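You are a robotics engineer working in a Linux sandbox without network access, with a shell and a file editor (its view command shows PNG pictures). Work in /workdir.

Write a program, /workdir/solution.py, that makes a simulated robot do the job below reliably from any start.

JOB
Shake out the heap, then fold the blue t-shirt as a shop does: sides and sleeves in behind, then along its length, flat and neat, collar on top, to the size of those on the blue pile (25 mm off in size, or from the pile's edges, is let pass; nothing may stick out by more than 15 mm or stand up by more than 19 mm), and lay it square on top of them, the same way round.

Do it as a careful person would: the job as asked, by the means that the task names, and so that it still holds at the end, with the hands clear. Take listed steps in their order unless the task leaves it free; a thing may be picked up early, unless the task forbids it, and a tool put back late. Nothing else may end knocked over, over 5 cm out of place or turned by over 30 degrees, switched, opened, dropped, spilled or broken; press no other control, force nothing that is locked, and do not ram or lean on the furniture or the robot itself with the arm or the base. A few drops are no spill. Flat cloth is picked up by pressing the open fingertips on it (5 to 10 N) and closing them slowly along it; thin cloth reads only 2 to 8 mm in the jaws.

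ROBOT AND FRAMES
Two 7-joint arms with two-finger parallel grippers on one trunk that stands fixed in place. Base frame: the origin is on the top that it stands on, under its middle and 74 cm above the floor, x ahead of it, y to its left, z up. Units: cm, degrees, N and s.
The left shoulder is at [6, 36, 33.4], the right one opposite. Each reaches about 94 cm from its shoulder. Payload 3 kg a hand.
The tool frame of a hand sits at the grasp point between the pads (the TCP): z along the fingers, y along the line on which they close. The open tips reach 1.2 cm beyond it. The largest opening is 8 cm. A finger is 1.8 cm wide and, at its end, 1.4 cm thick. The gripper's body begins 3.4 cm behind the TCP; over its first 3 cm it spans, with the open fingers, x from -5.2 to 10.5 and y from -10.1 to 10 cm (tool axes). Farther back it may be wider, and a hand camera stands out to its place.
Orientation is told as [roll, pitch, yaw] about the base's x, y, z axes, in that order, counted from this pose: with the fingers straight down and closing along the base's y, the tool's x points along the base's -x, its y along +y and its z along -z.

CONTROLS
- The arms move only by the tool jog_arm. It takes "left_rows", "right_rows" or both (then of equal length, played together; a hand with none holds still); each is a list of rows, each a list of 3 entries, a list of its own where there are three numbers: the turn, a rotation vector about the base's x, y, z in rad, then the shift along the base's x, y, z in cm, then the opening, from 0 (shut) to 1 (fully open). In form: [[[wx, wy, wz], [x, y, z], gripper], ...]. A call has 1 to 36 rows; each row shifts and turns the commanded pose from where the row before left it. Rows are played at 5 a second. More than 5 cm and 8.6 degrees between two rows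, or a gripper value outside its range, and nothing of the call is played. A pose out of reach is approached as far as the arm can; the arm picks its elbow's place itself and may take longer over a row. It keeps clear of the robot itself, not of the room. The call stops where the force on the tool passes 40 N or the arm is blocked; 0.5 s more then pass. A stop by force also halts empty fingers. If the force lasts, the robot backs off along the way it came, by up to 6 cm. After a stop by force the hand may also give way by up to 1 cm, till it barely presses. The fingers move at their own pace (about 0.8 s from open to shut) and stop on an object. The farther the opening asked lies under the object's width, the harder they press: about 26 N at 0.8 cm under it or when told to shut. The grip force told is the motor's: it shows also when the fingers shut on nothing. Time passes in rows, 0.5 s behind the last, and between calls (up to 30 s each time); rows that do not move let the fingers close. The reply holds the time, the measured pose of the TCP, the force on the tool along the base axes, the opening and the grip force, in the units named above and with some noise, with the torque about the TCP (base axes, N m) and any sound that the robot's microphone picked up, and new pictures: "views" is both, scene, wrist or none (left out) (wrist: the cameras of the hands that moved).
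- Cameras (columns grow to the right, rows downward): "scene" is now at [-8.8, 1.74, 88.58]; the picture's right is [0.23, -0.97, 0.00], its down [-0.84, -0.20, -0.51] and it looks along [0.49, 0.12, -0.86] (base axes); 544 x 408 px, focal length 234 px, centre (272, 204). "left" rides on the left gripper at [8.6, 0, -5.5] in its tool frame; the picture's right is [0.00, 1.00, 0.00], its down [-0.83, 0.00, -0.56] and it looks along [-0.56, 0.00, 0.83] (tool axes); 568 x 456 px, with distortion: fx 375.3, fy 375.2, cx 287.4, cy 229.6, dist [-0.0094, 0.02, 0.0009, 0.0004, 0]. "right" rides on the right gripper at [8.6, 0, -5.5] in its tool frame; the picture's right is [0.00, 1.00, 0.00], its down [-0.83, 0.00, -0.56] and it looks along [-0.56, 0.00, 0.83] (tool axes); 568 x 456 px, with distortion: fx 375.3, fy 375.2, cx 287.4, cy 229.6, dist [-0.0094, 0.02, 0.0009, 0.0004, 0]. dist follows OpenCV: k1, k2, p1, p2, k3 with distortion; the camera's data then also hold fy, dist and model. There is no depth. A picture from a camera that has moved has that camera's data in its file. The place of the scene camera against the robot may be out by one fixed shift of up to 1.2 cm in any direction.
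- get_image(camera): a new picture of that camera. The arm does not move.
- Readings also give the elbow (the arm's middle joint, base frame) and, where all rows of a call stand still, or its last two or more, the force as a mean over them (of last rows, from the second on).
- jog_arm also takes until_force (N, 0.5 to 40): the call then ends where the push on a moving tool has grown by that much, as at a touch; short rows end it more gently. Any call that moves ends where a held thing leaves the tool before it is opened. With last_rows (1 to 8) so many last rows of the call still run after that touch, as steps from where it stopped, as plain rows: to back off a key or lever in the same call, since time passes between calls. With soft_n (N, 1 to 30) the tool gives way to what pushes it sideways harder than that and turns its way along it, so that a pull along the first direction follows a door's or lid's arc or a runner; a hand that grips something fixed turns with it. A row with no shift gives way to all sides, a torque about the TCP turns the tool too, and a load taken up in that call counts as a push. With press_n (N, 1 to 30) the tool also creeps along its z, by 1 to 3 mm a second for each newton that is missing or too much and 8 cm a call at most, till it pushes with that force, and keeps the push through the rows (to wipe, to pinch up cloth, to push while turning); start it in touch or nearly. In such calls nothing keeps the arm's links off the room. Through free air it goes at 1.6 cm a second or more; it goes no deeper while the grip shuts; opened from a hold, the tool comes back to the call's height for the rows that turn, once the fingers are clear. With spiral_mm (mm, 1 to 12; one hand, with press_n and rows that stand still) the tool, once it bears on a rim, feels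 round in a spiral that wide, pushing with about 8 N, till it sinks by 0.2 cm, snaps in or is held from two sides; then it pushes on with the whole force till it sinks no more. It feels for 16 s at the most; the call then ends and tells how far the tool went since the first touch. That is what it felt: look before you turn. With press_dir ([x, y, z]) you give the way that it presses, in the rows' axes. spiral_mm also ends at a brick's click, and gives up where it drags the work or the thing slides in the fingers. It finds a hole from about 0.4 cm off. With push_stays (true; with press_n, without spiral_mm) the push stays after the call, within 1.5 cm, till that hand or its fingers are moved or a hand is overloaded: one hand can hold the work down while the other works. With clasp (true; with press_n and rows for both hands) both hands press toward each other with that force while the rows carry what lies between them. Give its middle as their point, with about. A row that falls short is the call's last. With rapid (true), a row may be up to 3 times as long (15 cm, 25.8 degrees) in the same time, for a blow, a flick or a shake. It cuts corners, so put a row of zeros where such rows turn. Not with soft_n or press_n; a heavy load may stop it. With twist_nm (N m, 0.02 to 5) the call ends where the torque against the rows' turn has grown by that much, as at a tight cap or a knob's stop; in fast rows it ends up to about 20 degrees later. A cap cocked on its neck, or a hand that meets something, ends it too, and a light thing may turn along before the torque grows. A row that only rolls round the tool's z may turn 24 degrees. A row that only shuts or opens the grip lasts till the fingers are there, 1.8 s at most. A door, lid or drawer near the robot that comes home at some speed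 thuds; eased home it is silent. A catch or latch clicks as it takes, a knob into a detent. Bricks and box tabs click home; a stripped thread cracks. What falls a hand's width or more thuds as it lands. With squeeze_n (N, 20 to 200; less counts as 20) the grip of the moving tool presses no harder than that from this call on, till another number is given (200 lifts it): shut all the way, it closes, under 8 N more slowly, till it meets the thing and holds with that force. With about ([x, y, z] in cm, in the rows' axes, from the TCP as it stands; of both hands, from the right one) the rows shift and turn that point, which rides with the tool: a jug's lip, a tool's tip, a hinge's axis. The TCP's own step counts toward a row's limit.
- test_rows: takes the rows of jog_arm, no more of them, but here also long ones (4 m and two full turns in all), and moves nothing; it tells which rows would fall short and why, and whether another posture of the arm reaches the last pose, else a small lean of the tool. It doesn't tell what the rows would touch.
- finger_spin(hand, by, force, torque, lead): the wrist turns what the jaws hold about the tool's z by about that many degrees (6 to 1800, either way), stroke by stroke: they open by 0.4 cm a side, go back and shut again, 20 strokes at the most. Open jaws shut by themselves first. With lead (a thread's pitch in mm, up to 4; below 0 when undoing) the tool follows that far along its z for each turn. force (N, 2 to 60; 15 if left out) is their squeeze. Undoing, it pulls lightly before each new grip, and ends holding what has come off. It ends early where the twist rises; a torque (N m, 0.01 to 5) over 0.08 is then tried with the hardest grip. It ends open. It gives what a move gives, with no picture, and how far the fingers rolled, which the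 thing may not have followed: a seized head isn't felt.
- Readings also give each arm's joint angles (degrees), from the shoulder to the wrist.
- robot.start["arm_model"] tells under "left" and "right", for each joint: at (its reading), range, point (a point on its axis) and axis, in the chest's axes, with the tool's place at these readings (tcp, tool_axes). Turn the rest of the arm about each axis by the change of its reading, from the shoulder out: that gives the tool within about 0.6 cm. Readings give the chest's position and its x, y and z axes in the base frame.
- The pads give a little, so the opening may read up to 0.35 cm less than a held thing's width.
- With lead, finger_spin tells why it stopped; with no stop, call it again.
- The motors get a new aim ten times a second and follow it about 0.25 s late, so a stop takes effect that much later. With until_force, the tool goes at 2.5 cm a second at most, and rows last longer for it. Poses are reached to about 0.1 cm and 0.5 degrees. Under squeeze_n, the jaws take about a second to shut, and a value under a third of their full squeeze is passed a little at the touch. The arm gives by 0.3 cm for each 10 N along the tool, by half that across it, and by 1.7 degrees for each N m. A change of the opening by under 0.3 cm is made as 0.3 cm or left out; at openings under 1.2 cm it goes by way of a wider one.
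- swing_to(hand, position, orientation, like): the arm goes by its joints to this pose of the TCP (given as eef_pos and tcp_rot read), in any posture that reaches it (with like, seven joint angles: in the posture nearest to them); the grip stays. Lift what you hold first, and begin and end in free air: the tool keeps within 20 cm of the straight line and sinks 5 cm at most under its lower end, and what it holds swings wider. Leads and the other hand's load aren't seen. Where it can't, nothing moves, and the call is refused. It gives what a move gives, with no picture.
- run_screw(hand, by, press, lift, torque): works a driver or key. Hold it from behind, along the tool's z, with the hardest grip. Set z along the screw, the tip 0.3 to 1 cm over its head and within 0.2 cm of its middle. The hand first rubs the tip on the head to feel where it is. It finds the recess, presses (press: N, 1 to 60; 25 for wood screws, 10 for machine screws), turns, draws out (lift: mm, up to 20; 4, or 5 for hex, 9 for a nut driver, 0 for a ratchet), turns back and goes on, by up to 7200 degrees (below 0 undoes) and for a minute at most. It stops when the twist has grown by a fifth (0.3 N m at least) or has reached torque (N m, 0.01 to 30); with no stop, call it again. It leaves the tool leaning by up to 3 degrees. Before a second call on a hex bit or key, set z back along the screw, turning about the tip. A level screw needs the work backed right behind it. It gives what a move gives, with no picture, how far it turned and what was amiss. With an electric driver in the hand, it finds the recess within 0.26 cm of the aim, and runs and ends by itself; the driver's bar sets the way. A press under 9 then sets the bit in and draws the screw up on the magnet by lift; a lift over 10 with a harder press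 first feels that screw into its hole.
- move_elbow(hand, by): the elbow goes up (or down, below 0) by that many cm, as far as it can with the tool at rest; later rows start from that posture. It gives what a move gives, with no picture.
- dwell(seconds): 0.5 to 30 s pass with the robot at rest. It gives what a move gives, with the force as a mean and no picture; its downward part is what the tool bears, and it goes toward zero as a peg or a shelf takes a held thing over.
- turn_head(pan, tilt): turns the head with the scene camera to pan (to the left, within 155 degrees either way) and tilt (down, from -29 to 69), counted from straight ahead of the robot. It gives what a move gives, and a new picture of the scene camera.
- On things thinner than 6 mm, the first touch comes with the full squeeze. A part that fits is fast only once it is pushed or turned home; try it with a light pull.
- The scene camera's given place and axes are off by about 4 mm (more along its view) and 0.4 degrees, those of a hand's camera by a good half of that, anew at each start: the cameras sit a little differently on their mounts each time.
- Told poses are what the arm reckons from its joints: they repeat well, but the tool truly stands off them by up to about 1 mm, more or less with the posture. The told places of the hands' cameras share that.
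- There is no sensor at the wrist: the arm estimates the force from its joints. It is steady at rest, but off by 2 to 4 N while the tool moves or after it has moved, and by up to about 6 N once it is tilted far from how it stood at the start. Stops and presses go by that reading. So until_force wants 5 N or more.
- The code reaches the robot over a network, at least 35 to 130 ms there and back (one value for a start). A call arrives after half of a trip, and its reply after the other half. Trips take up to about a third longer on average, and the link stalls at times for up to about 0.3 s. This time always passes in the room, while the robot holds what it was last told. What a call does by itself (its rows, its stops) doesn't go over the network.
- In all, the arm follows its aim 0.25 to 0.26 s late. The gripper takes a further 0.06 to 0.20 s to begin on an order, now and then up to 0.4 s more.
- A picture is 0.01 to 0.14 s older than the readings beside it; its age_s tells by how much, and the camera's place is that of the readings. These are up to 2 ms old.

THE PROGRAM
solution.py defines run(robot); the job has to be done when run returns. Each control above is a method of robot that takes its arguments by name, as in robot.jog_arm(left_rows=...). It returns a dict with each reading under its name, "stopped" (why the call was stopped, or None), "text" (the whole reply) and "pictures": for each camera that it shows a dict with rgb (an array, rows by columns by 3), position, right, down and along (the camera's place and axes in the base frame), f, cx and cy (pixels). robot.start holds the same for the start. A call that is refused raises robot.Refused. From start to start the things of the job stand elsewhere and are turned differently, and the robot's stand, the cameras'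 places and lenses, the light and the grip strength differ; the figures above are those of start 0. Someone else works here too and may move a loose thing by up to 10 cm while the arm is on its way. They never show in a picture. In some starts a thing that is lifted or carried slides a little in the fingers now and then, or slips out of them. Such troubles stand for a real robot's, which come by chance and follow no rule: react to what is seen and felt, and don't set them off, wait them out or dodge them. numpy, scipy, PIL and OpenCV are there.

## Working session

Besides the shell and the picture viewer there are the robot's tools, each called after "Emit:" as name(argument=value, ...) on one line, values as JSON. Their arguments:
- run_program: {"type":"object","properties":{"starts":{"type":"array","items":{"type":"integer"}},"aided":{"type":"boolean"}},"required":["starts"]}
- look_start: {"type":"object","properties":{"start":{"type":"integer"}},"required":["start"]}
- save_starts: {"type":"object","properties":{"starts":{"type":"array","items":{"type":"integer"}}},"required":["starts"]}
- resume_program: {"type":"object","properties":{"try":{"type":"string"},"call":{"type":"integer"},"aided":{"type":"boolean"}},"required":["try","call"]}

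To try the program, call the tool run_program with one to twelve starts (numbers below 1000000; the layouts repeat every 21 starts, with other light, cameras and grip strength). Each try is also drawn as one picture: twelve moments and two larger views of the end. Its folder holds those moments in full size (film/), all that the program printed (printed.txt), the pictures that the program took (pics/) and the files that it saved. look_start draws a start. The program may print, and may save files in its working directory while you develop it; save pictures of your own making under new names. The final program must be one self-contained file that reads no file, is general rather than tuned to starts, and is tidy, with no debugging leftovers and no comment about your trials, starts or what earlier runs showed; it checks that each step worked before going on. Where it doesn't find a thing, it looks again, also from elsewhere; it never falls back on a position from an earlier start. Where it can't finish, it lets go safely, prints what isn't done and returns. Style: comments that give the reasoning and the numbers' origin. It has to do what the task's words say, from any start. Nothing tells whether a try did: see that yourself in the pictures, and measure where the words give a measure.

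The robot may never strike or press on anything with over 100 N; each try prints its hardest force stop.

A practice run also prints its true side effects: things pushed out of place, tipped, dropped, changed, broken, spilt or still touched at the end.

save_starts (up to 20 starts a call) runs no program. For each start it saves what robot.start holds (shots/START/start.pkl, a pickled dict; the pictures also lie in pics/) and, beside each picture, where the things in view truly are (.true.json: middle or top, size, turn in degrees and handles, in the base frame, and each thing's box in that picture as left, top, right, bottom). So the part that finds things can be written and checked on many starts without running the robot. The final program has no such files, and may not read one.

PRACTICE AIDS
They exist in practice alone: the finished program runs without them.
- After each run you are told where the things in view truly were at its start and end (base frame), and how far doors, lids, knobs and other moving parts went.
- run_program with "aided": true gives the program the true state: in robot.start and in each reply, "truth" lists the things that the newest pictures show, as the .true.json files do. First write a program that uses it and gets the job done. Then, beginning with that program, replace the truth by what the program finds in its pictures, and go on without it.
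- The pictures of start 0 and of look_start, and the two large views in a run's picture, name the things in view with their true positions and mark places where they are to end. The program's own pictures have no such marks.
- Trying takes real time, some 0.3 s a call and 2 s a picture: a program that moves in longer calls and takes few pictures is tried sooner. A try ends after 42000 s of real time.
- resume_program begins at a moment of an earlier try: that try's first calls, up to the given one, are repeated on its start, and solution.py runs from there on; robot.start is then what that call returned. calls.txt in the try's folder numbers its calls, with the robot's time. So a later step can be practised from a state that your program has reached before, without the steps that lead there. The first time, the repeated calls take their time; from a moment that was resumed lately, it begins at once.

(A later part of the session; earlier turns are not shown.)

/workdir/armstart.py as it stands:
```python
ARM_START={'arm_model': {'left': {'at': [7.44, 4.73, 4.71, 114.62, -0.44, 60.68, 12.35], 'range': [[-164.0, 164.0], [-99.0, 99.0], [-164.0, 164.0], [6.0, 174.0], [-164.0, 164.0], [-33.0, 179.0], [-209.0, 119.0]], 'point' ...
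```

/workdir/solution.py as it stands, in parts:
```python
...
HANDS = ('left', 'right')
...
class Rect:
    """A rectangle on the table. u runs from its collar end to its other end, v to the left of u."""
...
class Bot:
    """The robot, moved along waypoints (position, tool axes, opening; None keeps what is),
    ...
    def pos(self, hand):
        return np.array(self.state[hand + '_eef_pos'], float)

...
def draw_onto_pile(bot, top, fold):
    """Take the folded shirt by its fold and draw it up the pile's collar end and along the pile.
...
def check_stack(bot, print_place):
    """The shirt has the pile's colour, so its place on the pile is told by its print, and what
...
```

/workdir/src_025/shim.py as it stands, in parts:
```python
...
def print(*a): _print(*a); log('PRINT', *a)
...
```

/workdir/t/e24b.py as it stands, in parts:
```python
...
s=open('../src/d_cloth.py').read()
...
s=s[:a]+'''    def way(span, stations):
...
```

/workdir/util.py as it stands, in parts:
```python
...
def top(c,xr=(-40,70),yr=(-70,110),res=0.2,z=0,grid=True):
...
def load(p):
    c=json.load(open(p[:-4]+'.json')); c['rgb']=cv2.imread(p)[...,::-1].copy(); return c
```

```bash
cd /workdir; sed -n 260,545p src/d_cloth.py; cat st102.py; cat src/shim.py
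```

```text
# ---------------------------------------------------------------- folding

FAR_EDGE = 53.1  # where the hands lay down the far fold; the table ends at 57
HEM_HANG = 35.5  # below the hand on the fold line: the body's 48, less 10.2, less half the pinch
SPREAD = 2.5  # by which the strip widens as it is folded and carried, when its bends open


def lay_face_up(bot):
    """Let the lower part sink onto the table near the robot, and draw the held side out from there.
    That lays the far half flat, which is where the fold line is."""
    y, lead, end = both(lambda h: bot.pos(h)[1]), {'left': 0, 'right': LEAD}, {'left': 50, 'right': 54.5}
    bot.move(**both(lambda h: [([22, y[h], 57 + lead[h]], across(h, -40, 10), 0),
                               ([22, y[h], 32 + lead[h]], across(h, -42, 5), 0),
                               ([22 + lead[h] / 2, y[h], 25 + lead[h] / 2], across(h, -42, 5), 0),
                               ([end[h] - 8, y[h], 10], across(h, -30), 0),
                               ([end[h], y[h] - 0.6 * SIDE[h], 3], across(h, -25), 0)]))  # slack, or it snaps back
    bot.check_hold()
    release(bot, 0.5, [2, 0, 3], [3, 0, 12])


def fold_line(bot):
    """The ends of the line on which the far side folds. The body is 48 wide and the pile 27.5, so at
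    the hem the line runs 10.2 inside the side seam. The shoulder has no such edge and lies askew:
    there the line passes 24.5 from the sleeve's outer corner, along the shoulder's outline."""
    points, lines = survey(bot, 0.3).shirt(bot.pile)
    if not lines:
        raise Failed('the print does not face up')
    hem = points[points[:, 0] > 35, 1].max(initial=-99)
    seam = np.median([extent(points, 1, hem - d)[1] for d in range(5, 18)])
    cuff = points[np.argmax(points @ [1, -0.3])]
    ring = points[np.abs(np.linalg.norm(points - cuff, axis=1) - 24.5) < 0.3]
    bot.require(seam > 46 and cuff[0] > 49.5 and cuff[1] < hem - 42, 'the side was not laid flat')
    return {'left': np.array([seam - 10.2, extent(points, 0, seam - 10.2)[1]]), 'right': ring[ring[:, 1].argmin()]}


def flare(bot):
    """How far the strip's near edge stands out from a straight line, as the head sees it."""
    points = View(bot.state['pictures']['scene'], 1.0).shirt(bot.pile)[0]
    return np.median([extent(points, 1, y)[0] for y in range(-30, 0, 2)]) - points[points[:, 1] > -30, 0].min()


def s_curve(bot, hand, hem):
    """A hand's stations (x, z, lean) for laying the hanging shirt in an S; the hem hangs that far.
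    The bends of the two folds take up 2.8 cm of what still hangs at the turn, and the later steps
    give that back, most of all at the collar."""
    hanging, early, dip = bot.pile.width - 0.5, 0, 0
    if hand == 'left':
        # The hem hangs 10 less than the sleeve. Its hand dips early, so that it too trails the right
        # way, and lets at least 5.7 cm lie down, or the bend would not hold it under.
        hanging, early, dip = min(bot.pile.width + 0.5, hem - 5.7), 8.5, min(HEM_HANG - hem, 1.8)
    near = FAR_EDGE - hanging
    return [(near + 15, hanging + 16 - early - dip, -20), (near + 1.5, hanging + 4.5 - dip, -35),
            (near - 2, hanging, -40), (near + 4, hanging - 6, -40), (FAR_EDGE - 6, 6, -30), (FAR_EDGE, 2.4, -30)]


def fold_sides(bot):
    """Lift the shirt by the fold line: the far side and sleeve drop behind. Lower it toward the
    robot till just the folded width still hangs, so that the near side and sleeve lie face down,
    and lay the front over them."""
    opening = 0.58  # gathers 4.6 cm: enough to hold both layers, little enough for a sharp fold
    ends = fold_line(bot)
    # At the hem, the back may end short of the front. Both together read 3 mm or more, one 2.5.
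    spots = {'left': [*ends['left'] - [0, 3], 1.2], 'right': [*ends['right'] + [0, 1.6], 1.3]}
    bot.move(**both(lambda h: ([*spots[h][:2], 22], across(h), opening)), **FAST)
    shifts = pinch_through(bot, both(lambda h: (spots[h], across(h))), opening, {'left': 0.27, 'right': 0.24},
                           both(lambda h: (0, -1.5 * SIDE[h], 0)))

    def way(span, stations):
        return both(lambda h: [([x, -7 + SIDE[h] * span / 2, z], across(h, lean), 0) for x, z, lean in stations(h)])

    top = (48, 52, -5)
    bot.move(**way(np.linalg.norm(bot.pos('left') - bot.pos('right')), lambda h: [(42, 25, -10), top]))
    bot.prepare(**way(60, lambda h: [top] + s_curve(bot, h, HEM_HANG)))
    # The line is 68 long, less the ends beyond the pinches.
    span = widen(bot, 63.4 - 1.5 * sum(shifts.values()), views='scene')
    hem = min(np.median(hanging_outline(bot)[0][2:7]), HEM_HANG)
    bot.require(hem > 27, 'the hem was not caught by both layers')  # else its end would hang straight down
    for less in (0, 1.5, 3):  # a flare is a hem that did not turn under: lay it again as if it were shorter
        if less:
            bot.move(**way(span - 0.7, lambda h: [(46, 25, -15), top]))
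            shake(bot, HANDS)
        bot.move(**way(span - 0.7, lambda h: s_curve(bot, h, max(hem, 27) - less)), views='scene')
        bot.check_hold()
        if flare(bot) < 1.3:
            break
    release(bot, 0.35, [2.5, 0, 0.3], [5, 0, 1.5], [5, 0, 12])


def see_strip(bot):
    """Check the strip. Gives the half that is to lie on top, as a rectangle as wide as the strip
    is at the fold, and where the print begins in it."""
    points, lines = survey(bot, 1.0).shirt(bot.pile)
    pile = bot.pile
    ys = np.arange(points[:, 1].min() + 8, points[:, 1].max() - 3)
    if len(ys) < 40 or not lines:
        raise Failed('the sides were not folded in')
    slope, x = np.polyfit(ys, [extent(points, 1, y).mean() for y in ys], 1)
    axis = Rect((x, 0), heading((slope, 1)))
    points, ink = axis.local(points), axis.local(np.vstack(lines))
    collar, hem = points[:, 0].min(), points[:, 0].max()
    length = pile.length + 0.3  # the fold's bend takes up the rest
    widths = [np.ptp(extent(points, 0, collar + d)) for d in np.arange(8, length)]
    bot.require(abs(np.median(widths) + SPREAD - pile.width) < 2, 'the shirt is not as wide as the pile')
    bot.require(np.abs(points[:, 1]).max() < np.median(widths) / 2 + 2, 'a corner sticks out at the side')
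    bot.require(62 < hem - collar < 2 * length + 2, 'the shirt does not lie at its full length')
    edges = extent(points, 0, collar + length)
    middle = collar + length / 2, edges.mean()
    print_place = print_start(ink) - middle
    bot.require(np.abs(print_place - bot.print_place).max() < 3, 'the print does not lie as on the pile')
    print(f'The sides are folded in to {np.median(widths):.1f} cm.')
    return Rect(axis.at(*middle), axis.angle, length, np.ptp(edges)), print_place


def by_the_sides(rect, width, near, shifts=None):
    """Poses for holding a folded shirt of that width by its two sides, at a place along the
    rectangle: 1.6 cm inside the near side, and 2.2 inside the far one, whose lower layers end
    sooner. The hands lean apart to make room for their bodies, and both cameras face away from
    the robot."""
    def pose(hand, along, z, lean=0, stretch=0):
        side, inside = (1, 1.6) if hand == near else (-1, 2.2)
        apart = 5 if hand == near else 20 if hand == 'right' else 12
        return (np.r_[rect.at(along, side * ((width + stretch) / 2 - inside)), z] + (shifts[hand] if shifts else 0),
                tool(rect.angle + 90, *(lean * rect.u - side * apart * rect.v)), 0)
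    return pose


def take_by_the_sides(bot, pose, along, z, opening):
    """Here the shirt is four to six layers thick, which read 5 mm or more. Gives by how much
    each hand had to move inward to get them."""
    bot.move(**both(lambda h: (pose(h, along, 24)[0] + [0, 14 * SIDE[h], 0], pose(h, along, 24)[1], opening)), **FAST)
    bot.untwist(max(HANDS, key=lambda h: bot.pos(h)[0]))  # the far hand has turned a long way round
    bot.move(**both(lambda h: (*pose(h, along, 16)[:2], opening)), **FAST)
    inward = both(lambda h: 0.035 * (pose(OTHER[h], along, z)[0] - pose(h, along, z)[0]))  # 0.8 cm
    shifts = pinch_through(bot, both(lambda h: pose(h, along, z)[:2]), opening, both(lambda h: 0.47), inward)
    return both(lambda h: shifts[h] * inward[h])


def leave_by_the_sides(bot, way):
    bot.check_hold()
    try:
        release(bot, 0.5, [0, 0, 0], [*way, 4], [*way, 9])
        bot.move(**both(lambda h: (bot.pos(h) + [0, 14 * SIDE[h], 9], None, 1)), **FAST)
        bot.move(left=([48, 30, 40], tool(-30, -10), 1), right=ASIDE, **FAST)
    except Failed:  # the arms were in each other's way; the shirt is none the worse for it
        withdraw(bot)


def fold_length(bot, top):
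    """Lift the strip by the fold and carry that over the collar, which draws the hem half in.
    Coming back on an arc about the collar lays the upper half flat over it. The hem half is left
    doubled; it straightens when the shirt is drawn onto the pile."""
    fold = top.length / 2
    shifts = take_by_the_sides(bot, by_the_sides(top, top.width, 'left'), fold, 1.4, 0.85)  # a wide bite
    pose = by_the_sides(top, top.width, 'left', shifts)
    bot.move(**both(lambda h: [pose(h, fold, 6, 0, 0.6), pose(h, fold - 22, 24, -30 * (h == 'left'), 1)]))
    bot.check_hold()
    bot.move(**both(lambda h: [pose(h, fold - back, z, -15, 1) for back, z in ((14, 24), (5.5, 14), (-1, 3))]))
    leave_by_the_sides(bot, top.u)


def see_packet(bot, top):
    """Check the folded shirt on the table. Gives its fold, as a rectangle of no length."""
    points = look(bot, top.centre + [0, 14], 2.0).shirt(bot.pile)[0]
    packet = Rect.around(points, top.angle)
    bot.require(abs(packet.length - top.length) < 4 and packet.width < bot.pile.width + 3,
                'the shirt did not fold cleanly along its length')
    points = top.local(points)
    sides = np.median([extent(points, 0, points[:, 0].max() - d) for d in (4, 5, 6, 7)], axis=0)
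    ends = [np.median([extent(points, 1, side + s * d)[1] for d in (2, 3, 4)]) for side, s in zip(sides, (1, -1))]
    skew = np.degrees(np.arctan2(ends[0] - ends[1], np.ptp(sides) - 6))
    return Rect(top.at(np.mean(ends), sides.mean()), top.angle + skew, 0, np.ptp(sides))


def draw_onto_pile(bot, top, fold):
    """Take the folded shirt by its fold and draw it up the pile's collar end and along the pile.
    Held 24 cm up, the hem half hangs straight, and the last 10 cm of both halves still keep to
    the surface, whose drag pulls the layers straight."""
    opening, pile = 0.65, bot.pile
    bite = 0.4 - 4 * opening  # one finger comes down just on the fold
    shifts = take_by_the_sides(bot, by_the_sides(fold, fold.width, 'right'), bite, 1.6, opening)
    start, over = (by_the_sides(rect, fold.width, 'right', shifts) for rect in (fold, pile))
    # Squaring a skewed fold would swing the collar aside by three times as much, so most of the skew is kept.
    lead = both(lambda h: 0.75 * SIDE[h] * (fold.width / 2 - 2) * (fold.u @ top.v))
    bot.move(**both(lambda h: [start(h, bite + 1, 6, 0, 0.6), over(h, lead[h] - 22, 24, 0, 1)]))
    bot.check_hold()
    end = pile.length / 2 - 3.2  # the fold unfurls this far ahead of the fingers
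    stations = ((-3, 24, 0), (7.5, 17, 5), (end, PILE_TOP + 3, 15))
    bot.move(**both(lambda h: [over(h, along + lead[h], z, lean, 1) for along, z, lean in stations]), step=3)
    leave_by_the_sides(bot, pile.u)


def check_stack(bot, print_place):
    """The shirt has the pile's colour, so its place on the pile is told by its print, and what
    sticks out by the outline of both."""
    pile = bot.pile
    look(bot, pile.centre, STACK_TOP)
    edges, face = (View(bot.state['pictures']['left'], z) for z in (STACK_TOP, PILE_TOP + 2.5))
    stack = max(edges.things(), key=lambda thing: (pile.outside(MAP[thing]) < 0).sum(), default=None)
    ink = MAP[face.ink & (pile.outside(MAP) < 0)]
    if stack is None or len(ink) < 50:
        raise Failed('the shirt is not seen on the pile')
    over, off = pile.outside(MAP[stack]).max(), np.abs(print_start(pile.local(ink)) - print_place).max()
    print(f'The shirt lies {off:.1f} cm from its place, and up to {over:.1f} cm over the edges of the pile.')
    bot.require(over < 2.3, 'the shirt sticks out over the pile')  # the 2.5 allowed, less a cell of the map
    bot.require(off < 2.5, 'the shirt is not square on the pile')
    bot.outline = outline(stack, pile)


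def clear_pile(bot):
    """Take a badly laid shirt away from the pile, and let it down in a heap on the right. It is
    taken by what lies beside the pile, or else from on top."""
    R = across('right')
    for along in (-8, 0, 8):
        beside = [thing for thing in survey(bot, 1.0).things(bot.pile) if thing.sum() * CELL ** 2 > 150]
        x, y, z = *bot.pile.at(along, 0), PILE_TOP + 1.5
        if beside:
            x, y, z = *MAP.reshape(-1, 2)[ndi.distance_transform_edt(beside[0]).argmax()], 1.5
        try:
            bot.move(left=([47, 55, 40], across('left'), 1), right=([x, y, 22], R, 1), **FAST)
            pinch_corner(bot, 'right', [x, y, z], R)
            bot.move(right=[([max(x, 36), y, 35], None, 0), ([46, 0, 80], across('right', 10, 65), 0),
                            ([38, -24, 68], across('right', 0, 30), 0), ([40, -24, 14], across('right', -25), 0)])
            bot.check_hold(['right'])
            bot.move(right=[(None, None, 1), (None, None, 1), ASIDE])
            return
        except Failed as why:
            print('Taking the shirt off again:', why)
            withdraw(bot)
    raise Failed('the shirt could not be taken off the pile')


# ---------------------------------------------------------------- the job

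ATTEMPTS = 4
PATIENCE = 1200  # s, three times what the job takes; an attempt begun later is the last


def fold_and_stack(bot):
    """One attempt at the job, up to the shirt lying on the pile. Gives where its print begins."""
    if bot.home:  # the pile is in the way of the unfolded shirt
        see_pile(bot, PILE_TOP)
        return_pile(bot, PILE_TOP)
    shake_out(bot)
    lay_face_up(bot)
    fold_sides(bot)
    top, print_place = see_strip(bot)
    fold_length(bot, top)
    fetch_pile(bot, see_packet(bot, top))
    fold = see_packet(bot, top)
    try:
        draw_onto_pile(bot, top, fold)
        check_stack(bot, print_place)
    except Failed:
        withdraw(bot)
        clear_pile(bot)
        raise
    return print_place


def run(robot):
    bot, undone, print_place = Bot(robot), [], None
    try:
        bot.call('turn_head', pan=0, tilt=55)  # takes in the table and a shirt held up over it
        find_pile(bot)
        for attempt in range(1, ATTEMPTS + 1):
            last = attempt == ATTEMPTS or bot.state['time'] > PATIENCE
            bot.flaws = undone if last else None
            try:
                print_place = fold_and_stack(bot)
                break
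            except Failed as why:
                print(f'Attempt {attempt} failed: {why}')
            if bot.home or last or not any(bot.holds(h) for h in HANDS):
                withdraw(bot)
            if last:
                undone.append('the shirt is not folded and laid on the pile')
                break
        if bot.home:
            return_pile(bot, PILE_TOP if print_place is None else STACK_TOP)
        if not undone:
            check_stack(bot, print_place)  # the pushes may have shifted it
    except Failed as why:
        undone.append(str(why))
        withdraw(bot)
    print('Not done: ' + '; '.join(undone) if undone else 'The shirt lies folded on the pile.')
"""recompute the program's state from a run's pictures"""
import sys,numpy as np
from su import *
import core
from core import *
Rect.__repr__=lambda s:'Rect((%.3f,%.3f),%.3f,%.3f,%.3f)'%(*s.centre,s.angle,s.length,s.width)
class B:
    flaws=None
    def require(s,ok,f):
        if not ok: print('FLAW',f)
def state(r,k=-1):
    b=B(); A=attempts(r)[k]; L=lefts(r)
    b.state={'pictures':{'scene':load('runs/%s/pics/001_scene.png'%r)}}
    core.look=lambda bot,at,z:View(load(cur),z); core.survey=lambda bot,z:View(load(cur),z)
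    cur=L[1][0]; find_pile(b); b.first=b.pile
    cur=A['strip']; top,pp=see_strip(b)
    if not A['before']: return b,top,pp,None
    i=[x[0] for x in L].index(A['before'])
    cur=A['before']; b.pile=b.pile.moved(L[i][2][:2]-[4.7,0],90); see_pile(b,PILE_TOP)
    cur=L[i+1][0]; fold=see_packet(b,top); b.packet=View(load(cur),2.0).shirt(b.pile)[0]
    return b,top,pp,fold
if __name__=='__main__':
    b,top,pp,fold=state('025_start102'); print(b.pile,top,pp,fold)


# ================================================================ development only
import time as _time
_LOG = open('log.txt', 'w')
np.set_printoptions(precision=1, suppress=True, linewidth=200)
_print = print
def log(*a): _print(*a, file=_LOG, flush=True)
def print(*a): _print(*a); log('PRINT', *a)
Rect.__repr__ = lambda s: 'Rect(%.1f %.1f a=%.1f %.1fx%.1f)' % (*s.centre, s.angle, s.length, s.width)
_call = Bot.call
FILM = True
class _Cap(Exception): pass
def _logged(s, name, **k):
    if FILM and name == 'jog_arm' and k.get('views', 'none') == 'none' and (0 in s.grip.values()): k['views'] = 'scene'
    t = _time.time(); s.n = getattr(s, 'n', 0) + 1
    try: st = _call(s, name, **k)
    except Failed as e: log(s.n, name, 'REFUSED', e); raise
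    log(s.n, name, 't=%.1f real=%.0f' % (st['time'], _time.time() - t), *[x for h in HANDS for x in (h[0].upper(), st[h + '_eef_pos'], np.round(st[h + '_tcp_rot']).astype(int).tolist(), st[h + '_opening'], 'F', st[h + '_wrist_force'], 'E', np.round(st[h + '_elbow']).astype(int).tolist())], st.get('stopped') or '')
    for c, p in (st.get('pictures') or {}).items(): log('   pic', c, int(p['rgb'][::37, ::41].sum()))
    if st['time'] > CAP or _time.time() - _T0 > REAL: print('CAP'); raise _Cap
    for t in st.get('truth') or []:
        if 'neck' in t: log('   truth', t['own_corners'], t['neck'], t['lies_open'], t['top_z'], t['corners'], t['centre'])
    return st
Bot.call = _logged
def things(b): return [(t['name'][:5], *t['centre'][:2], t['yaw']) for t in b.state.get('truth') or [] if 'own_corners' not in t]
def cloth(b): return ([t for t in b.state.get('truth') or [] if 'neck' in t] or [None])[0]
def held(b):
    t = cloth(b)
    if t is None: return ''
    d = both(lambda h: np.linalg.norm(np.array(t['own_corners']) - b.pos(h), axis=1))
    return {h: (int(d[h].argmin()), float(d[h].min().round(1))) for h in HANDS}
def stereo(b, c, name):
    for dy in (-7, 7):
        b.move(left=([c[0] + 9, c[1] + dy, 40], tool(0, -34), 1), views='wrist', exact=False, **FAST); log('STEREO', name, b.n)
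def _wrap(name, after=None):
    f = globals()[name]
    def g(b, *a, **k):
        log('==', name, *a)
        if name in ('fold_sides', 'fold_length', 'draw_onto_pile', 'pick_up', 'take_lowest'): b.stage = name
        if name in ('see_strip', 'check_stack') and FORCE == [name]: f(b, *a, **k); FORCE.clear(); raise Failed('forced')
        r = f(b, *a, **k)
        x = after(b, r, *a) if after else ''
        if name in ('see_pile', 'slide_pile', 'widen', 'pinch', 'find_pile', 'hold_up'): log('-->', name, r, x)
        elif after or r is not None: _print('%3d t=%.0f' % (b.n, b.state['time']), name, '' if r is None else r, x or ''); log('-->', name, r, x)
        return r
    globals()[name] = g
top_z = lambda b: 'top_z %s' % (cloth(b) or {}).get('top_z')
def sides(b, name):
    f = b.pile.at(b.pile.length / 2, 0)
    try:
        b.move(left=[([57, f[1] - 3, 24], tool(-178, -10), 1), ([60, f[1] - 3, 11.5], tool(-178, -25), 1)], views='wrist', exact=False, **FAST); log('SIDE', name, b.n)
        b.move(left=[([57, f[1] + 3, 24], tool(-150, -10), 1), ([f[0] + 2, f[1] + 12, 24], tool(-90, 0, -15), 1), ([f[0] + 2, f[1] + 12, 10], tool(-90, 0, -28), 1)], views='wrist', exact=False, **FAST); log('END', name, b.n)
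        b.move(left=([f[0] + 2, f[1] + 12, 25], tool(-90, 0, -10), 1), exact=False, **FAST)
    except Failed as e: print('side view', e); withdraw(b)
_flare = flare
def flare(b):
    f = _flare(b); print('flare', round(f, 2)); return f
_wrap('find_pile', lambda b, r: (b.pile, things(b)))
_wrap('see_pile', lambda b, r, z: (b.pile, things(b)))
_wrap('hold_up', lambda b, r: held(b))
_wrap('pinch', lambda b, r, t, *a: ' '.join('%s %s %s %s' % (h[0], b.pos(h), b.state[h + '_opening'], b.state[h + '_wrist_force'][2]) for h in t))
_wrap('pinch_through', lambda b, r, *a: [b.state[h + '_opening'] for h in HANDS])
_wrap('see_strip', lambda b, r: top_z(b))
_wrap('see_packet', lambda b, r, t: top_z(b))
_wrap('check_stack', lambda b, r, p: top_z(b))
_wrap('return_pile', lambda b, r, z: (top_z(b), STEREO and z > 5 and stereo(b, b.pile.centre, 'end')))
_wrap('widen')
for _n in ('pick_up', 'take_lowest', 'change_corner', 'lay_face_up', 'fold_line', 'fold_sides', 'fold_length', 'fetch_pile', 'draw_onto_pile', 'clear_pile', 'withdraw'): _wrap(_n)
_wrap('slide_pile', lambda b, r, p: (p, b.pile))
_require = Bot.require
def _soft(s, ok, flaw):
    if not ok: print('FLAW', flaw)
    if not any(w in flaw for w in LENIENT): _require(s, ok, flaw)
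Bot.require = _soft
STEREO = True
LENIENT = ()
CAP, REAL, _T0 = 1600, 11500, _time.time()
FORCE = []
_check = Bot.check_hold
def _slip(s, hands=HANDS):
    if FORCE == [getattr(s, 'stage', '')] and min(s.pos(h)[2] for h in HANDS) > 20:
        h = 'left' if FORCE.pop() == 'fold_length' else 'right'
        print('forced slip', h); s.move(**{h: [(None, None, 0.6)] * 3})
    _check(s, hands)
Bot.check_hold = _slip
ATTEMPTS = 3
RANDOM = []
_corner = corner
def corner(points, toward, among=True):
    if not RANDOM: return _corner(points, toward, among)
    rng = RANDOM.pop()
    inner = points[among & (cKDTree(points).query_ball_point(points, 2.5, return_length=True) > 300)]
    return inner[rng.integers(len(inner))], rng.uniform(0, 360)

_run = run
def run(robot):
    FORCE[:] = [k for x, k in ((53.16, 'see_strip'), (61.87, 'see_strip'), (62.16, 'fold_length'), (56.36, 'fold_sides')) if abs(robot.start['left_eef_pos'][0] - x) < 0.035]
    print('FORCE', FORCE)
    if not FORCE: RANDOM.append(np.random.default_rng(int(100 * robot.start['left_eef_pos'][0])))
    try: _run(robot)
    except _Cap: pass
```

```bash
cd /workdir; cat runs/025_start102/printed.txt; sed -n 78,112p runs/025_start102/calls.txt | cut -c1-220; ls runs/025_start102/pics | grep png | tr '\n' ' '; cat mk; cat res2.py | head -60; cat su.py | head -70
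```

```text
Shaken in the hold: sleeves
Shaken in the hold: last diagonal
Shaken in the hold: side, front
The sides are folded in to 25.0 cm.
The shirt lies 2.0 cm from its place, and up to 2.2 cm over the edges of the pile.
The shirt lies 2.0 cm from its place, and up to 2.6 cm over the edges of the pile.
Not done: the shirt sticks out over the pile
78 234.1 s jog_arm
79 235.1 s jog_arm
80 238.3 s jog_arm
81 244.3 s jog_arm
82 246.1 s jog_arm
83 248.9 s jog_arm
84 251.2 s jog_arm
85 253.3 s swing_to
86 257.1 s jog_arm
87 258.3 s swing_to
88 259.4 s jog_arm
89 260.5 s jog_arm
90 269.5 s jog_arm
91 270.9 s jog_arm
92 272.6 s jog_arm
93 276.5 s jog_arm
94 278.7 s jog_arm
95 280.5 s jog_arm
96 284.0 s jog_arm
97 285.2 s jog_arm
98 292.6 s jog_arm
99 293.7 s jog_arm
100 296.9 s jog_arm
101 301.3 s jog_arm
102 303.0 s jog_arm
103 306.2 s jog_arm
104 313.7 s jog_arm
105 314.7 s jog_arm
106 317.9 s jog_arm
107 320.7 s jog_arm
108 322.5 s jog_arm
109 325.1 s jog_arm
110 326.7 s jog_arm
111 327.7 s jog_arm
112 330.9 s jog_arm
000_left.png 000_right.png 000_scene.png 001_scene.png 002_left.png 002_right.png 003_left.png 003_right.png 014_left.png 014_right.png 023_scene.png 025_left.png 034_scene.png 036_right.png 045_scene.png 049_left.png 049_right.png 057_scene.png 058_scene.png 060_left.png 060_right.png 076_left.png 076_right.png 078_left.png 078_right.png 086_left.png 086_right.png 093_left.png 093_right.png 100_left.png 100_right.png 108_left.png 108_right.png 109_left.png 109_right.png 124_left.png 124_right.png 131_left.png 131_right.png 138_left.png 138_right.png 145_left.png 145_right.png 152_left.png 152_right.png 158_left.png 158_right.png 166_left.png 166_right.png 167_left.png 167_right.png #!/bin/bash
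cd /workdir; cat src/a_robot.py src/b_see.py src/c_pile.py src/d_cloth.py > core.py; cat core.py "$@" > solution.py
def survey(b,c,z=38):
    for dy in (-7,7): look_down(b,(c[0],c[1]+dy),z)
    truth(b); return b.st['pictures']['left']
PARK=([50,-36,24],up('right',-10),1)
def pair(line,w,near):
    def at(h,s,z,lean=0,more=0,out=None):
        side=1 if h==near else -1
        o=(5 if h==near else 20 if h=='right' else 12) if out is None else out
        return ([*line.at(s,side*(w+more)/2),z],tool(line.a-90+180*(h=='right' or h!=near),*(-side*o*line.v+lean*line.u)),0)
    return at
def take_across(b,at,s,op,z=1.4):
    b.move(**both(lambda h:(np.array(at(h,s,24)[0])+[0,SG[h]*14,0],at(h,s,24)[1],op)),**FAST)
    b.move(**both(lambda h:(*at(h,s,16)[:2],op)),**FAST)
    pinch(b,both(lambda h:at(h,s,z)[:2]),open_=op,views='wrist'); truth(b)
    say('pinch',b.st['left_opening'],b.st['right_opening'])
def drop(b,u,op=0.5):
    P=both(b.pos); R=both(b.rot); u=np.r_[u,0]
    b.move(**both(lambda h:[(None,None,op),(None,None,op),(P[h]+u*1+[0,0,4],R[h],op),(P[h]+u*1+[0,0,12],R[h],op)]),ease=False)
    b.move(**both(lambda h:(P[h]+[0,SG[h]*14,20],R[h],1)),**FAST)
    b.move(left=([48,30,40],tool(-30,-10),1),right=PARK,**FAST)
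def outline(b,c,z):
    P=shirt_pts(b,c,z); y0,y1=P[:,1].min(),P[:,1].max()
    X=lambda v:(float(P[np.abs(P[:,1]-v)<0.5][:,0].min()),float(P[np.abs(P[:,1]-v)<0.5][:,0].max()))
    say('outline y %.1f %.1f'%(y0,y1),'x',[X(v) for v in np.linspace(y0+5,y1-2,5)],'top',top_z(b))
    return y1,X(y1-3)
def park(b,yf,xs):
    at=pair(Rect((np.mean(xs),0),90),xs[1]-xs[0]-3.2,'left')
    take_across(b,at,yf,0.85)
    L={'left':-1,'right':0}
    b.move(**both(lambda h:[at(h,yf,6,0,0.6),at(h,yf-22,24,30*L[h],1)]),views='scene'); truth(b); holds(b)
    b.move(**both(lambda h:[at(h,yf-10,7,-15,1),at(h,yf-4.5,2.8,-15,1)])); truth(b)
    drop(b,unit(90))
def turn_in(b,home):
    now=look_pile(b,push(b,'left',home,home.moved((43,14),5),-90))
    return look_pile(b,push(b,'left',now,now.moved(now.c+[-5.5,10.8],86),90))
def turn_out(b,now,home):
    now=look_pile(b,push(b,'left',now,home.moved((home.c[0]+7,min(home.c[1]+12,60)),now.a-12),0),6.5)
    now=look_pile(b,push(b,'left',now,home.moved((home.c[0],min(home.c[1],now.c[1]-11)),home.a),180),6.5)
    if (home.c-now.c)@now.v>2: now=look_pile(b,push(b,'left',now,home,90),6.5)
def climb(b,y1,xs,r,H=17,op=0.65):
    w=xs[1]-xs[0]-3.2; at=pair(Rect((np.mean(xs),0),90),w,'right'); s=y1+0.4-op*4
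    take_across(b,at,s,op,1.6)
    on=pair(r,w,'right'); end=r.length/2-3
    b.move(**both(lambda h:[at(h,s+1,6,0,0.6),on(h,-20,H,0,1)]),views='scene'); truth(b); holds(b)
    b.move(**both(lambda h:on(h,-8,H,0,1)),step=3,views='scene'); truth(b)
    b.move(**both(lambda h:on(h,4,H,5,1)),step=3,views='scene'); truth(b)
    b.move(**both(lambda h:on(h,end,PILE_TOP+3,15,1)),step=3,views='both'); truth(b); holds(b)
    drop(b,r.u)
def run(robot):
    b=Bot(robot); home=b.pile=Rect(*HOME,35.3,27.6)
    try:
        park(b,-7.7,(28.0,52.5))
        y1,xs=outline(b,look_down(b,(40,-12)),2.0); truth(b)
        b.pile=r=turn_in(b,home)
        climb(b,y1,xs,r)
        b.pile=None; outline(b,survey(b,r.c,43),7.0); things(b)
        turn_out(b,r,home)
        outline(b,survey(b,home.c,43),7.0); things(b)
    except Failed as e: say('FAILED',e)
HOME=((35.1,51.9),1.7)
"""stages of an unlogged run as top views: su.py RUN starts..."""
import sys,glob,cv2,json,numpy as np
from util import top,load
def lefts(r):
    out=[]
    for f in sorted(glob.glob('runs/%s/pics/*_left.json'%r),key=lambda f:int(f.split('/')[-1].split('_')[0])):
        c=json.load(open(f)); p=np.array(c['position']); a=np.array(c['along'])
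        kind='look' if abs(p[2]-53)<3.5 else 'survey' if p[2]>58 and abs(p[1])<5 else 'other'
        out.append((f[:-5]+'.png',kind,p))
    return out
def attempts(r):
    L=lefts(r); A=[]; i=0
    while i<len(L)-1:
        if L[i][1]=='survey' and L[i+1][1]=='survey' and L[i-1][1]=='other':
            a=dict(lay=L[i][0],strip=L[i+1][0],packet=None,before=None,stack=None,end=None); j=i+2; looks=[]
            while j<len(L) and L[j][1]=='look': looks.append(L[j]); j+=1
            pk=[k for k,x in enumerate(looks) if x[2][1]<2]
            if pk: a['packet']=looks[pk[0]][0]
            if len(pk)>1 and len(looks)>pk[1]+1: a['before']=looks[pk[1]-1][0]; a['stack']=looks[pk[1]+1][0]; a['end']=looks[-1][0]
            A.append(a); i=j
        else: i+=1
    return A
if __name__=='__main__':
  rows=[]
  for s in sys.argv[2:]:
   for P in attempts('%s_start%s'%(sys.argv[1],s)):
    row=[]
    for k,xr,yr,z in (('lay',(15,65),(-42,30),.3),('strip',(15,65),(-45,32),1),('packet',(15,65),(-42,6),2),('stack',(17,67),(-3,47),6),('end',None,None,6)):
        if k=='end':
            c=load(P[k])['position'] if P[k] else [35,60]; xr,yr=(8,58),(round(c[1])-23,round(c[1])+23)
        w=len(np.arange(yr[1],yr[0],-.2)); im=top(load(P[k]),xr,yr,.2,z)[:250] if P[k] else np.zeros((250,w,3),np.uint8)
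        row.append(im[:,:{'end':230}.get(k,999)])
    im=np.hstack(row); cv2.putText(im,s,(25,240),0,0.8,(0,0,0),2); rows.append(im)
  cv2.imwrite('/tmp/m.png',np.vstack(rows))
```

```bash
cd /workdir; cat me.py; cat stereo.py | head -80; grep -h "truth" runs/024_start3/log.txt | tail -2; cat shots/0/pics/000_scene.true.json | head -120; nproc
```

```text
import sys,numpy as np,cv2
from su import *
import core
from core import View,Rect,MAP,extent
np.set_printoptions(precision=1,suppress=True,linewidth=200,floatmode='fixed')
TRUE={100:(35.1,62.3,93),101:(31.8,57.6,90),102:(34.8,53.2,87),103:(31.4,59.7,98),104:(34.1,62.0,88),105:(36.5,60.5,90),106:(37.1,62.5,93),107:(34.5,57.6,92),108:(35.1,52.5,91),109:(33.3,55.8,87),110:(33.2,58.5,87),111:(33.3,59.6,96)}
def local_view(pic,R,z,res=.1):
    a,b=np.meshgrid(np.arange(23,-22,-res),np.arange(19,-19,-res),indexing='ij')
    P=R.centre+a[...,None]*R.u+b[...,None]*R.v
    from util import project
    uv=project(pic,np.dstack([P,a*0+z])).astype(np.float32)
    im=cv2.remap(np.ascontiguousarray(pic['rgb'][...,::-1]),uv[...,0],uv[...,1],cv2.INTER_CUBIC)
    px=lambda a,b:(int((19-b)/res),int((23-a)/res))
    cv2.rectangle(im,px(17.6,13.75),px(-17.6,-13.75),(0,255,255),1)
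    cv2.rectangle(im,px(20.1,16.25),px(-20.1,-16.25),(0,0,255),1)
    return im
def main(run,TRUE):
    ims=[]
    for s,(x,y,a) in TRUE.items():
        r='%s_start%d'%(run,s); R=Rect((x,y),a-90,35.2,27.5); pic=load(lefts(r)[-1][0])
        def pts(z):
            t=max(View(pic,z).things(),key=lambda t:(R.outside(MAP[t])<0).sum()); return R.local(MAP[t])
        q,q5=pts(6.3),pts(5.2)
        e=np.array([extent(q,0,d) for d in (-12,-6,4,14)])
        f=np.array([extent(q,1,d)[1] for d in (-10,0,10)])
        print(s,'right',e[:,0],'left',e[:,1],'w',e[:,1]-e[:,0],'fold',f,'tips %.1f'%q5[:,0].min(),'len %.1f'%(q[:,0].max()-q5[:,0].min()))
        im=local_view(pic,R,6.3); cv2.putText(im,str(s),(3,20),0,.7,(0,0,0),2); ims.append(im)
    ims+=[ims[0]*0]*(-len(ims)%4)
    cv2.imwrite('/tmp/m.png',np.vstack([np.hstack(ims[i:i+4]) for i in range(0,len(ims),4)]))
if __name__=='__main__': main('025',TRUE)
import sys
from util import *; from montage import montage
from scipy import ndimage as ndi
def plane(c,X,Y,z,g):
    uv=project(c,np.stack([X,Y,X*0+z],-1)).astype(np.float32)
    return cv2.remap(g,uv[...,0],uv[...,1],cv2.INTER_LINEAR)
def band(c):
    g=np.log(c['rgb'].astype(np.float32).sum(2)+20)
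    d=cv2.GaussianBlur(g,(0,0),1.0)-cv2.GaussianBlur(g,(0,0),4)
    return np.tanh(d/0.02).astype(np.float32)
def heights(a,b,xr,yr,zs,res=0.15,win=1.0):
    X,Y=np.meshgrid(np.arange(xr[1],xr[0],-res),np.arange(yr[1],yr[0],-res),indexing='ij')
    ga,gb=band(a),band(b); S=lambda v:cv2.GaussianBlur(v,(0,0),win/res)
    best=None
    for dx in (-0.3,-0.15,0,0.15,0.3):
        C=[]
        for z in zs:
            A,B=plane(a,X,Y,z,ga),plane(b,X+dx,Y,z,gb)
            C.append(S(A*B)/np.sqrt(S(A*A)*S(B*B)+1e-6))
        C=np.array(C); sc=C.max(0).mean()
        if best is None or sc>best[0]: best=(sc,dx,C)
    C=best[2]; return zs[C.argmax(0)],C.max(0),best[:2]
def show(a,b,xr,yr,z0=0):
    zs=np.arange(z0-1,z0+6.5,0.1); H,C,inf=heights(a,b,xr,yr,zs); print(inf)
    im=cv2.applyColorMap(np.clip((H-z0)/5*255,0,255).astype(np.uint8),cv2.COLORMAP_TURBO); im[C<0.3]=0
    for i in range(15,H.shape[0],22):
        for j in range(10,H.shape[1]-10,28):
            if C[i,j]>0.3: cv2.putText(im,'%d'%round((H[i,j]-z0)*10),(j-8,i+4),0,0.33,(255,255,255),1)
    return [np.clip(top(b,xr,yr,0.15,z0+1.5)*1.3,0,255).astype(np.uint8),im]
if __name__=='__main__':
    r='runs/015_start3/pics/%03d_left.png'
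    ims=show(load(r%60),load(r%61),(22,58),(-45,15))+show(load(r%62),load(r%63),(22,58),(-25,35))+show(load(r%77),load(r%79),(22,58),(-10,50))
    montage(ims,'/tmp/m.png',2,800)
   truth [[48.7, -8.1, 29.4], [47.7, -38.0, 58.2], [43.8, -7.7, 16.2], [46.7, 35.3, 58.9]] [43.8, 25.4, 35.0] 0.14 62.6 [[47.2, 38.8, 60.3], [46.5, 39.1, 60.8], [46.9, -38.4, 59.7], [48.0, -38.7, 59.4]] [46.2, 2.9, 46.1]
   truth [[48.5, -8.7, 27.5], [47.8, -36.6, 58.4], [44.6, -7.6, 14.8], [46.7, 33.8, 58.9]] [44.0, 25.1, 34.6] 0.15 62.6 [[47.2, 37.2, 60.4], [46.5, 37.6, 60.9], [47.0, -37.0, 59.8], [48.0, -37.3, 59.5]] [46.5, 2.8, 44.6]
{"time_s": 0.0, "things": [{"name": "blue t-shirt", "centre": [43.8, 10.8, 4.4], "corners": [[50.8, 19.9, 0.3], [29.2, 17.4, 0.7], [36.6, -0.1, 1.0], [51.3, 4.5, 6.1]], "top_z": 14.4, "own_corners": [[42.9, 20.2, 0.4], [45.6, 9.8, 0.2], [31.2, 18.9, 1.2], [49.7, 17.7, 0.1]], "lies_open": 0.12, "neck": [40.6, -0.1, 0.5], "box": [253, 171, 305, 227]}]}2
```

```bash
cd /workdir; for i in 076 078 086 093 100 108 109 124 131; do python3 -c "
import json;c=json.load(open('runs/025_start102/pics/${i}_left.json'));print('$i',{k:v for k,v in c.items() if k in('position','time_s','time','age_s')})"; done; head -5 runs/025_start102/calls.txt; tail -3 runs/025_start102/calls.txt; sed -n 55,100p runs/025_start102/calls.txt | tr '\n' ';'; cat runs/025_start102/pics/109_left.json; ls runs | grep -v "_start[0-9]*$"; ls -la runs/025_start102/pics/1{08,09,24}_left.png runs/025_start102/pics/001_scene.png
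```

```text
076 {'position': [44.07, -8.49, 52.96], 'age_s': 0.04}
078 {'position': [38.91, 52.18, 54.15], 'age_s': 0.047}
086 {'position': [38.31, 62.24, 54.2], 'age_s': 0.014}
093 {'position': [44.5, 55.05, 54.2], 'age_s': 0.036}
100 {'position': [50.33, 51.11, 54.26], 'age_s': 0.04}
108 {'position': [46.91, 22.39, 54.25], 'age_s': 0.044}
109 {'position': [44.26, -8.32, 52.86], 'age_s': 0.028}
124 {'position': [45.8, 22.34, 54.28], 'age_s': 0.03}
131 {'position': [49.71, 38.75, 54.23], 'age_s': 0.042}
1 1.3 s turn_head
2 3.3 s jog_arm
3 6.7 s jog_arm
4 9.7 s jog_arm
5 11.7 s jog_arm
138 389.7 s jog_arm
139 391.9 s swing_to
140 395.1 s swing_to
55 169.6 s jog_arm;56 171.9 s swing_to;57 174.7 s jog_arm;58 176.4 s jog_arm;59 179.6 s jog_arm;60 185.3 s jog_arm;61 186.4 s jog_arm;62 190.4 s jog_arm;63 194.8 s jog_arm;64 196.5 s jog_arm;65 198.5 s jog_arm;66 201.9 s jog_arm;67 203.7 s jog_arm;68 206.9 s jog_arm;69 211.3 s jog_arm;70 212.9 s jog_arm;71 216.6 s jog_arm;72 220.5 s jog_arm;73 221.7 s jog_arm;74 224.8 s jog_arm;75 227.7 s jog_arm;76 229.3 s jog_arm;77 232.2 s jog_arm;78 234.1 s jog_arm;79 235.1 s jog_arm;80 238.3 s jog_arm;81 244.3 s jog_arm;82 246.1 s jog_arm;83 248.9 s jog_arm;84 251.2 s jog_arm;85 253.3 s swing_to;86 257.1 s jog_arm;87 258.3 s swing_to;88 259.4 s jog_arm;89 260.5 s jog_arm;90 269.5 s jog_arm;91 270.9 s jog_arm;92 272.6 s jog_arm;93 276.5 s jog_arm;94 278.7 s jog_arm;95 280.5 s jog_arm;96 284.0 s jog_arm;97 285.2 s jog_arm;98 292.6 s jog_arm;99 293.7 s jog_arm;100 296.9 s jog_arm;{"position": [44.26, -8.32, 52.86], "right": [0.0294, 0.9742, -0.2236], "down": [0.9762, 0.0201, 0.2162], "along": [0.2151, -0.2247, -0.9504], "f": 375.3, "cx": 287.4, "cy": 229.6, "fy": 375.2, "dist": [-0.0094, 0.02, 0.0009, 0.0004, 0], "model": "radial", "age_s": 0.028}-rw-r--r--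 1 agent agent 324908 Jan  1  1970 runs/025_start102/pics/001_scene.png
-rw-r--r-- 1 agent agent 364691 Jan  1  1970 runs/025_start102/pics/108_left.png
-rw-r--r-- 1 agent agent 366448 Jan  1  1970 runs/025_start102/pics/109_left.png
-rw-r--r-- 1 agent agent 363195 Jan  1  1970 runs/025_start102/pics/124_left.png
```

```bash
cd /workdir; head -c 600 armstart.py; echo; ls runs | tr '\n' ' ' | cut -c1-1500; grep -l "arm_model" *.py t/*.py; sed -n 308,340p src/a_robot.py
```

```text
ARM_START={'arm_model': {'left': {'at': [7.44, 4.73, 4.71, 114.62, -0.44, 60.68, 12.35], 'range': [[-164.0, 164.0], [-99.0, 99.0], [-164.0, 164.0], [6.0, 174.0], [-164.0, 164.0], [-33.0, 179.0], [-209.0, 119.0]], 'point': [[6.0, 36.0, 0.0], [6.0, 36.0, 0.0], [8.59, 35.66, 31.5], [16.62, 33.93, 30.82], [53.29, 25.97, 19.2], [53.29, 25.97, 19.2], [61.88, 24.09, 8.49]], 'axis': [[0.0, 0.0, -1.0], [0.1295, 0.9916, 0.0], [-0.0819, 0.0107, -0.9966], [0.2102, 0.9776, -0.0068], [-0.8516, 0.1865, 0.4899], [0.2139, 0.9769, 0.0], [0.0003, 0.0, 1.0]], 'slides': [False, False, False, False, False, False, F
003_start0 004_start0 004_start1 005_start0 005_start1 005_start10 005_start2 005_start3 005_start4 005_start6 005_start9 006_start0 006_start11 006_start3 007_start0 007_start1 007_start10 007_start13 007_start18 007_start2 007_start3 007_start4 007_start5 007_start6 007_start7 007_start9 008_start0 008_start1 008_start2 008_start3 009_start0 009_start1 009_start10 009_start11 009_start2 009_start3 009_start4 009_start5 009_start6 009_start7 009_start8 009_start9 010_start0 010_start1 010_start10 010_start11 010_start2 010_start3 010_start4 010_start5 010_start6 010_start7 010_start8 010_start9 011_start2 012_start4 013_start0 013_start1 013_start10 013_start11 013_start2 013_start3 013_start4 013_start5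 013_start6 013_start7 013_start8 013_start9 014_start0 014_start1 014_start10 014_start11 014_start2 014_start3 014_start4 014_start5 014_start6 014_start7 014_start8 014_start9 015_start3 016_start3 017_start0 017_start1 017_start10 017_start11 017_start2 017_start3 017_start4 017_start5 017_start6 017_start7 017_start8 017_start9 018_start0 018_start1 018_start10 018_start11 018_start2 018_start3 018_start4 018_start5 018_start6 018_start7 018_start8 018_start9 019_start0 019_start1 019_start10 019_start11 019_start13 019_start16 019_start3 019_start4 019_start5 019_start7 019_start8 019_start9 020_start0 020_start11 020_start12 020_start14 020_start15 020_start17 020_start18 020_start19 020_start20 020_start3 020_start6 020_start9 021_start0 021_start1 021_start12 021_sta
armstart.py
core.py
kin.py
lib1.py
lib2.py
lib3.py
lib4.py
solution.py
        twisted = empty and (abs(q[2]) > 45 or abs(arm.swivel(arm.forward(q)[2])) > 30)
        if high and (n < len(poses) or twisted or (spare and room < spare)):
            best, score = q, n + min(room, 3) / 10 - 0.5 * twisted
            for k in arm.postures(q):
                strays = np.linalg.norm(arm.forward((q + k) / 2)[0] - self.pos(hand))
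                if arm.room(k, arm.forward(k)[2]) < 0 or (strays > 4 and not empty):
                    continue
                passed, room = arm.follow(k, poses)
                if passed + min(room, 3) / 10 > score + 0.05 and (passed == len(poses) or n < 4):
                    best, score = k, passed + min(room, 3) / 10
                if score >= len(poses) + 0.25:
                    break
            if best is not q and self.swing(hand, self.state, best):
                n = arm.follow(self.joints(hand), poses)[0]
        if n < len(poses) and (n < 4 or not high):  # the robot copes with its own limits
            n = arm.follow(self.joints(hand), poses, walls_only=True)[0]
        return n if n == len(poses) else max(n - 1, min(n, 1))

    def swing(self, hand, readings, joints):
        try:
            self.call('swing_to', hand=hand, position=list(readings[hand + '_eef_pos']),
                      orientation=list(readings[hand + '_tcp_rot']), like=[float(a) for a in joints])
        except Failed:
            return False
        return True

    def untwist(self, hand):
        """Bring the elbow to the top of its circle."""
        self.swing(hand, self.state, next(self.arm[hand].postures(self.joints(hand))))

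    def prepare(self, ease=True, **ways):
        """Choose the postures now for a path on which they cannot be changed."""
        for hand, poses in self.path(ways, ease=ease).items():
```

```bash
cd /workdir; python3 - <<'E'
import cv2,numpy as np
from util import top,load
r='runs/025_start102/pics/%03d_left.png'
ims=[top(load(r%108),(20,62),(-8,48),.1,4.7),top(load(r%124),(20,62),(-8,48),.1,6.0),top(load(r%109),(20,62),(-46,10),.1,2)]
cv2.imwrite('/tmp/m.png',np.clip(np.hstack(ims)*1.3,0,255).astype(np.uint8))
E
```

```text
(no output)
```

View /tmp/m.png

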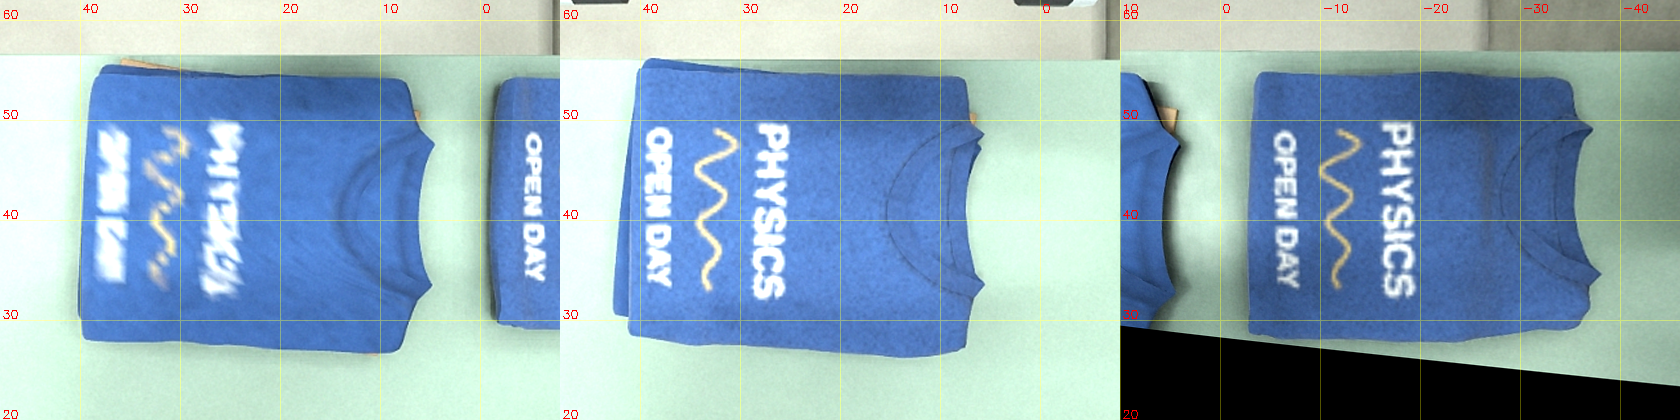

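```bash
cd /workdir; cp solution.py final_025.py; cat > src/res_base.py <<'E'


# ================================================================ development only
import time as _time
np.set_printoptions(precision=1, suppress=True, linewidth=200)
Rect.__repr__ = lambda s: 'Rect(%.1f %.1f a=%.1f %.1fx%.1f)' % (*s.centre, s.angle, s.length, s.width)
_call = Bot.call
def things(st): return [(t['name'][:14], *t['centre'], t['yaw']) for t in st.get('truth') or [] if 'own_corners' not in t]
def cloth(st): return ([t for t in st.get('truth') or [] if 'neck' in t] or [{}])[0]
def _logged(s, name, **k):
    if name == 'jog_arm' and k.get('views', 'none') == 'none': k['views'] = VIEWS[0]
    t = _time.time(); s.n = getattr(s, 'n', 0) + 1
    st = _call(s, name, **k)
    print(s.n, name, 't=%.1f real=%.0f' % (st['time'], _time.time() - t), *[x for h in HANDS for x in (h[0].upper(), st[h + '_eef_pos'], st[h + '_opening'], 'F', st[h + '_wrist_force'])], st.get('stopped') or '')
    if name == 'jog_arm': print('    ', things(st), cloth(st).get('top_z'))
    return st
Bot.call = _logged
VIEWS = ['scene']
def resumed(robot):
    for k, v in ARM_START.items(): robot.start.setdefault(k, v)
    return Bot(robot)
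E
cat > src/res_102.py <<'E'
def run(robot):
    b = resumed(robot)
    b.pile = Rect((41.043,22.307),88.333,35.358,27.387); top = Rect((41.241,-24.270),89.171,35.658,25.015)
    fold = Rect((41.455,-3.237),88.627,0,26.283); b.flaws = []
    print(things(robot.start), cloth(robot.start), b.pos('left'))
    draw_onto_pile(b, top, fold)
    check_stack(b, np.array([1.206,0.031]))
    print(cloth(b.state))
E
./mk armstart.py src/res_base.py src/res_102.py; python3 -c "import solution; print(list(solution.ARM_START))"
```

```text
['arm_model', 'chest position']
```

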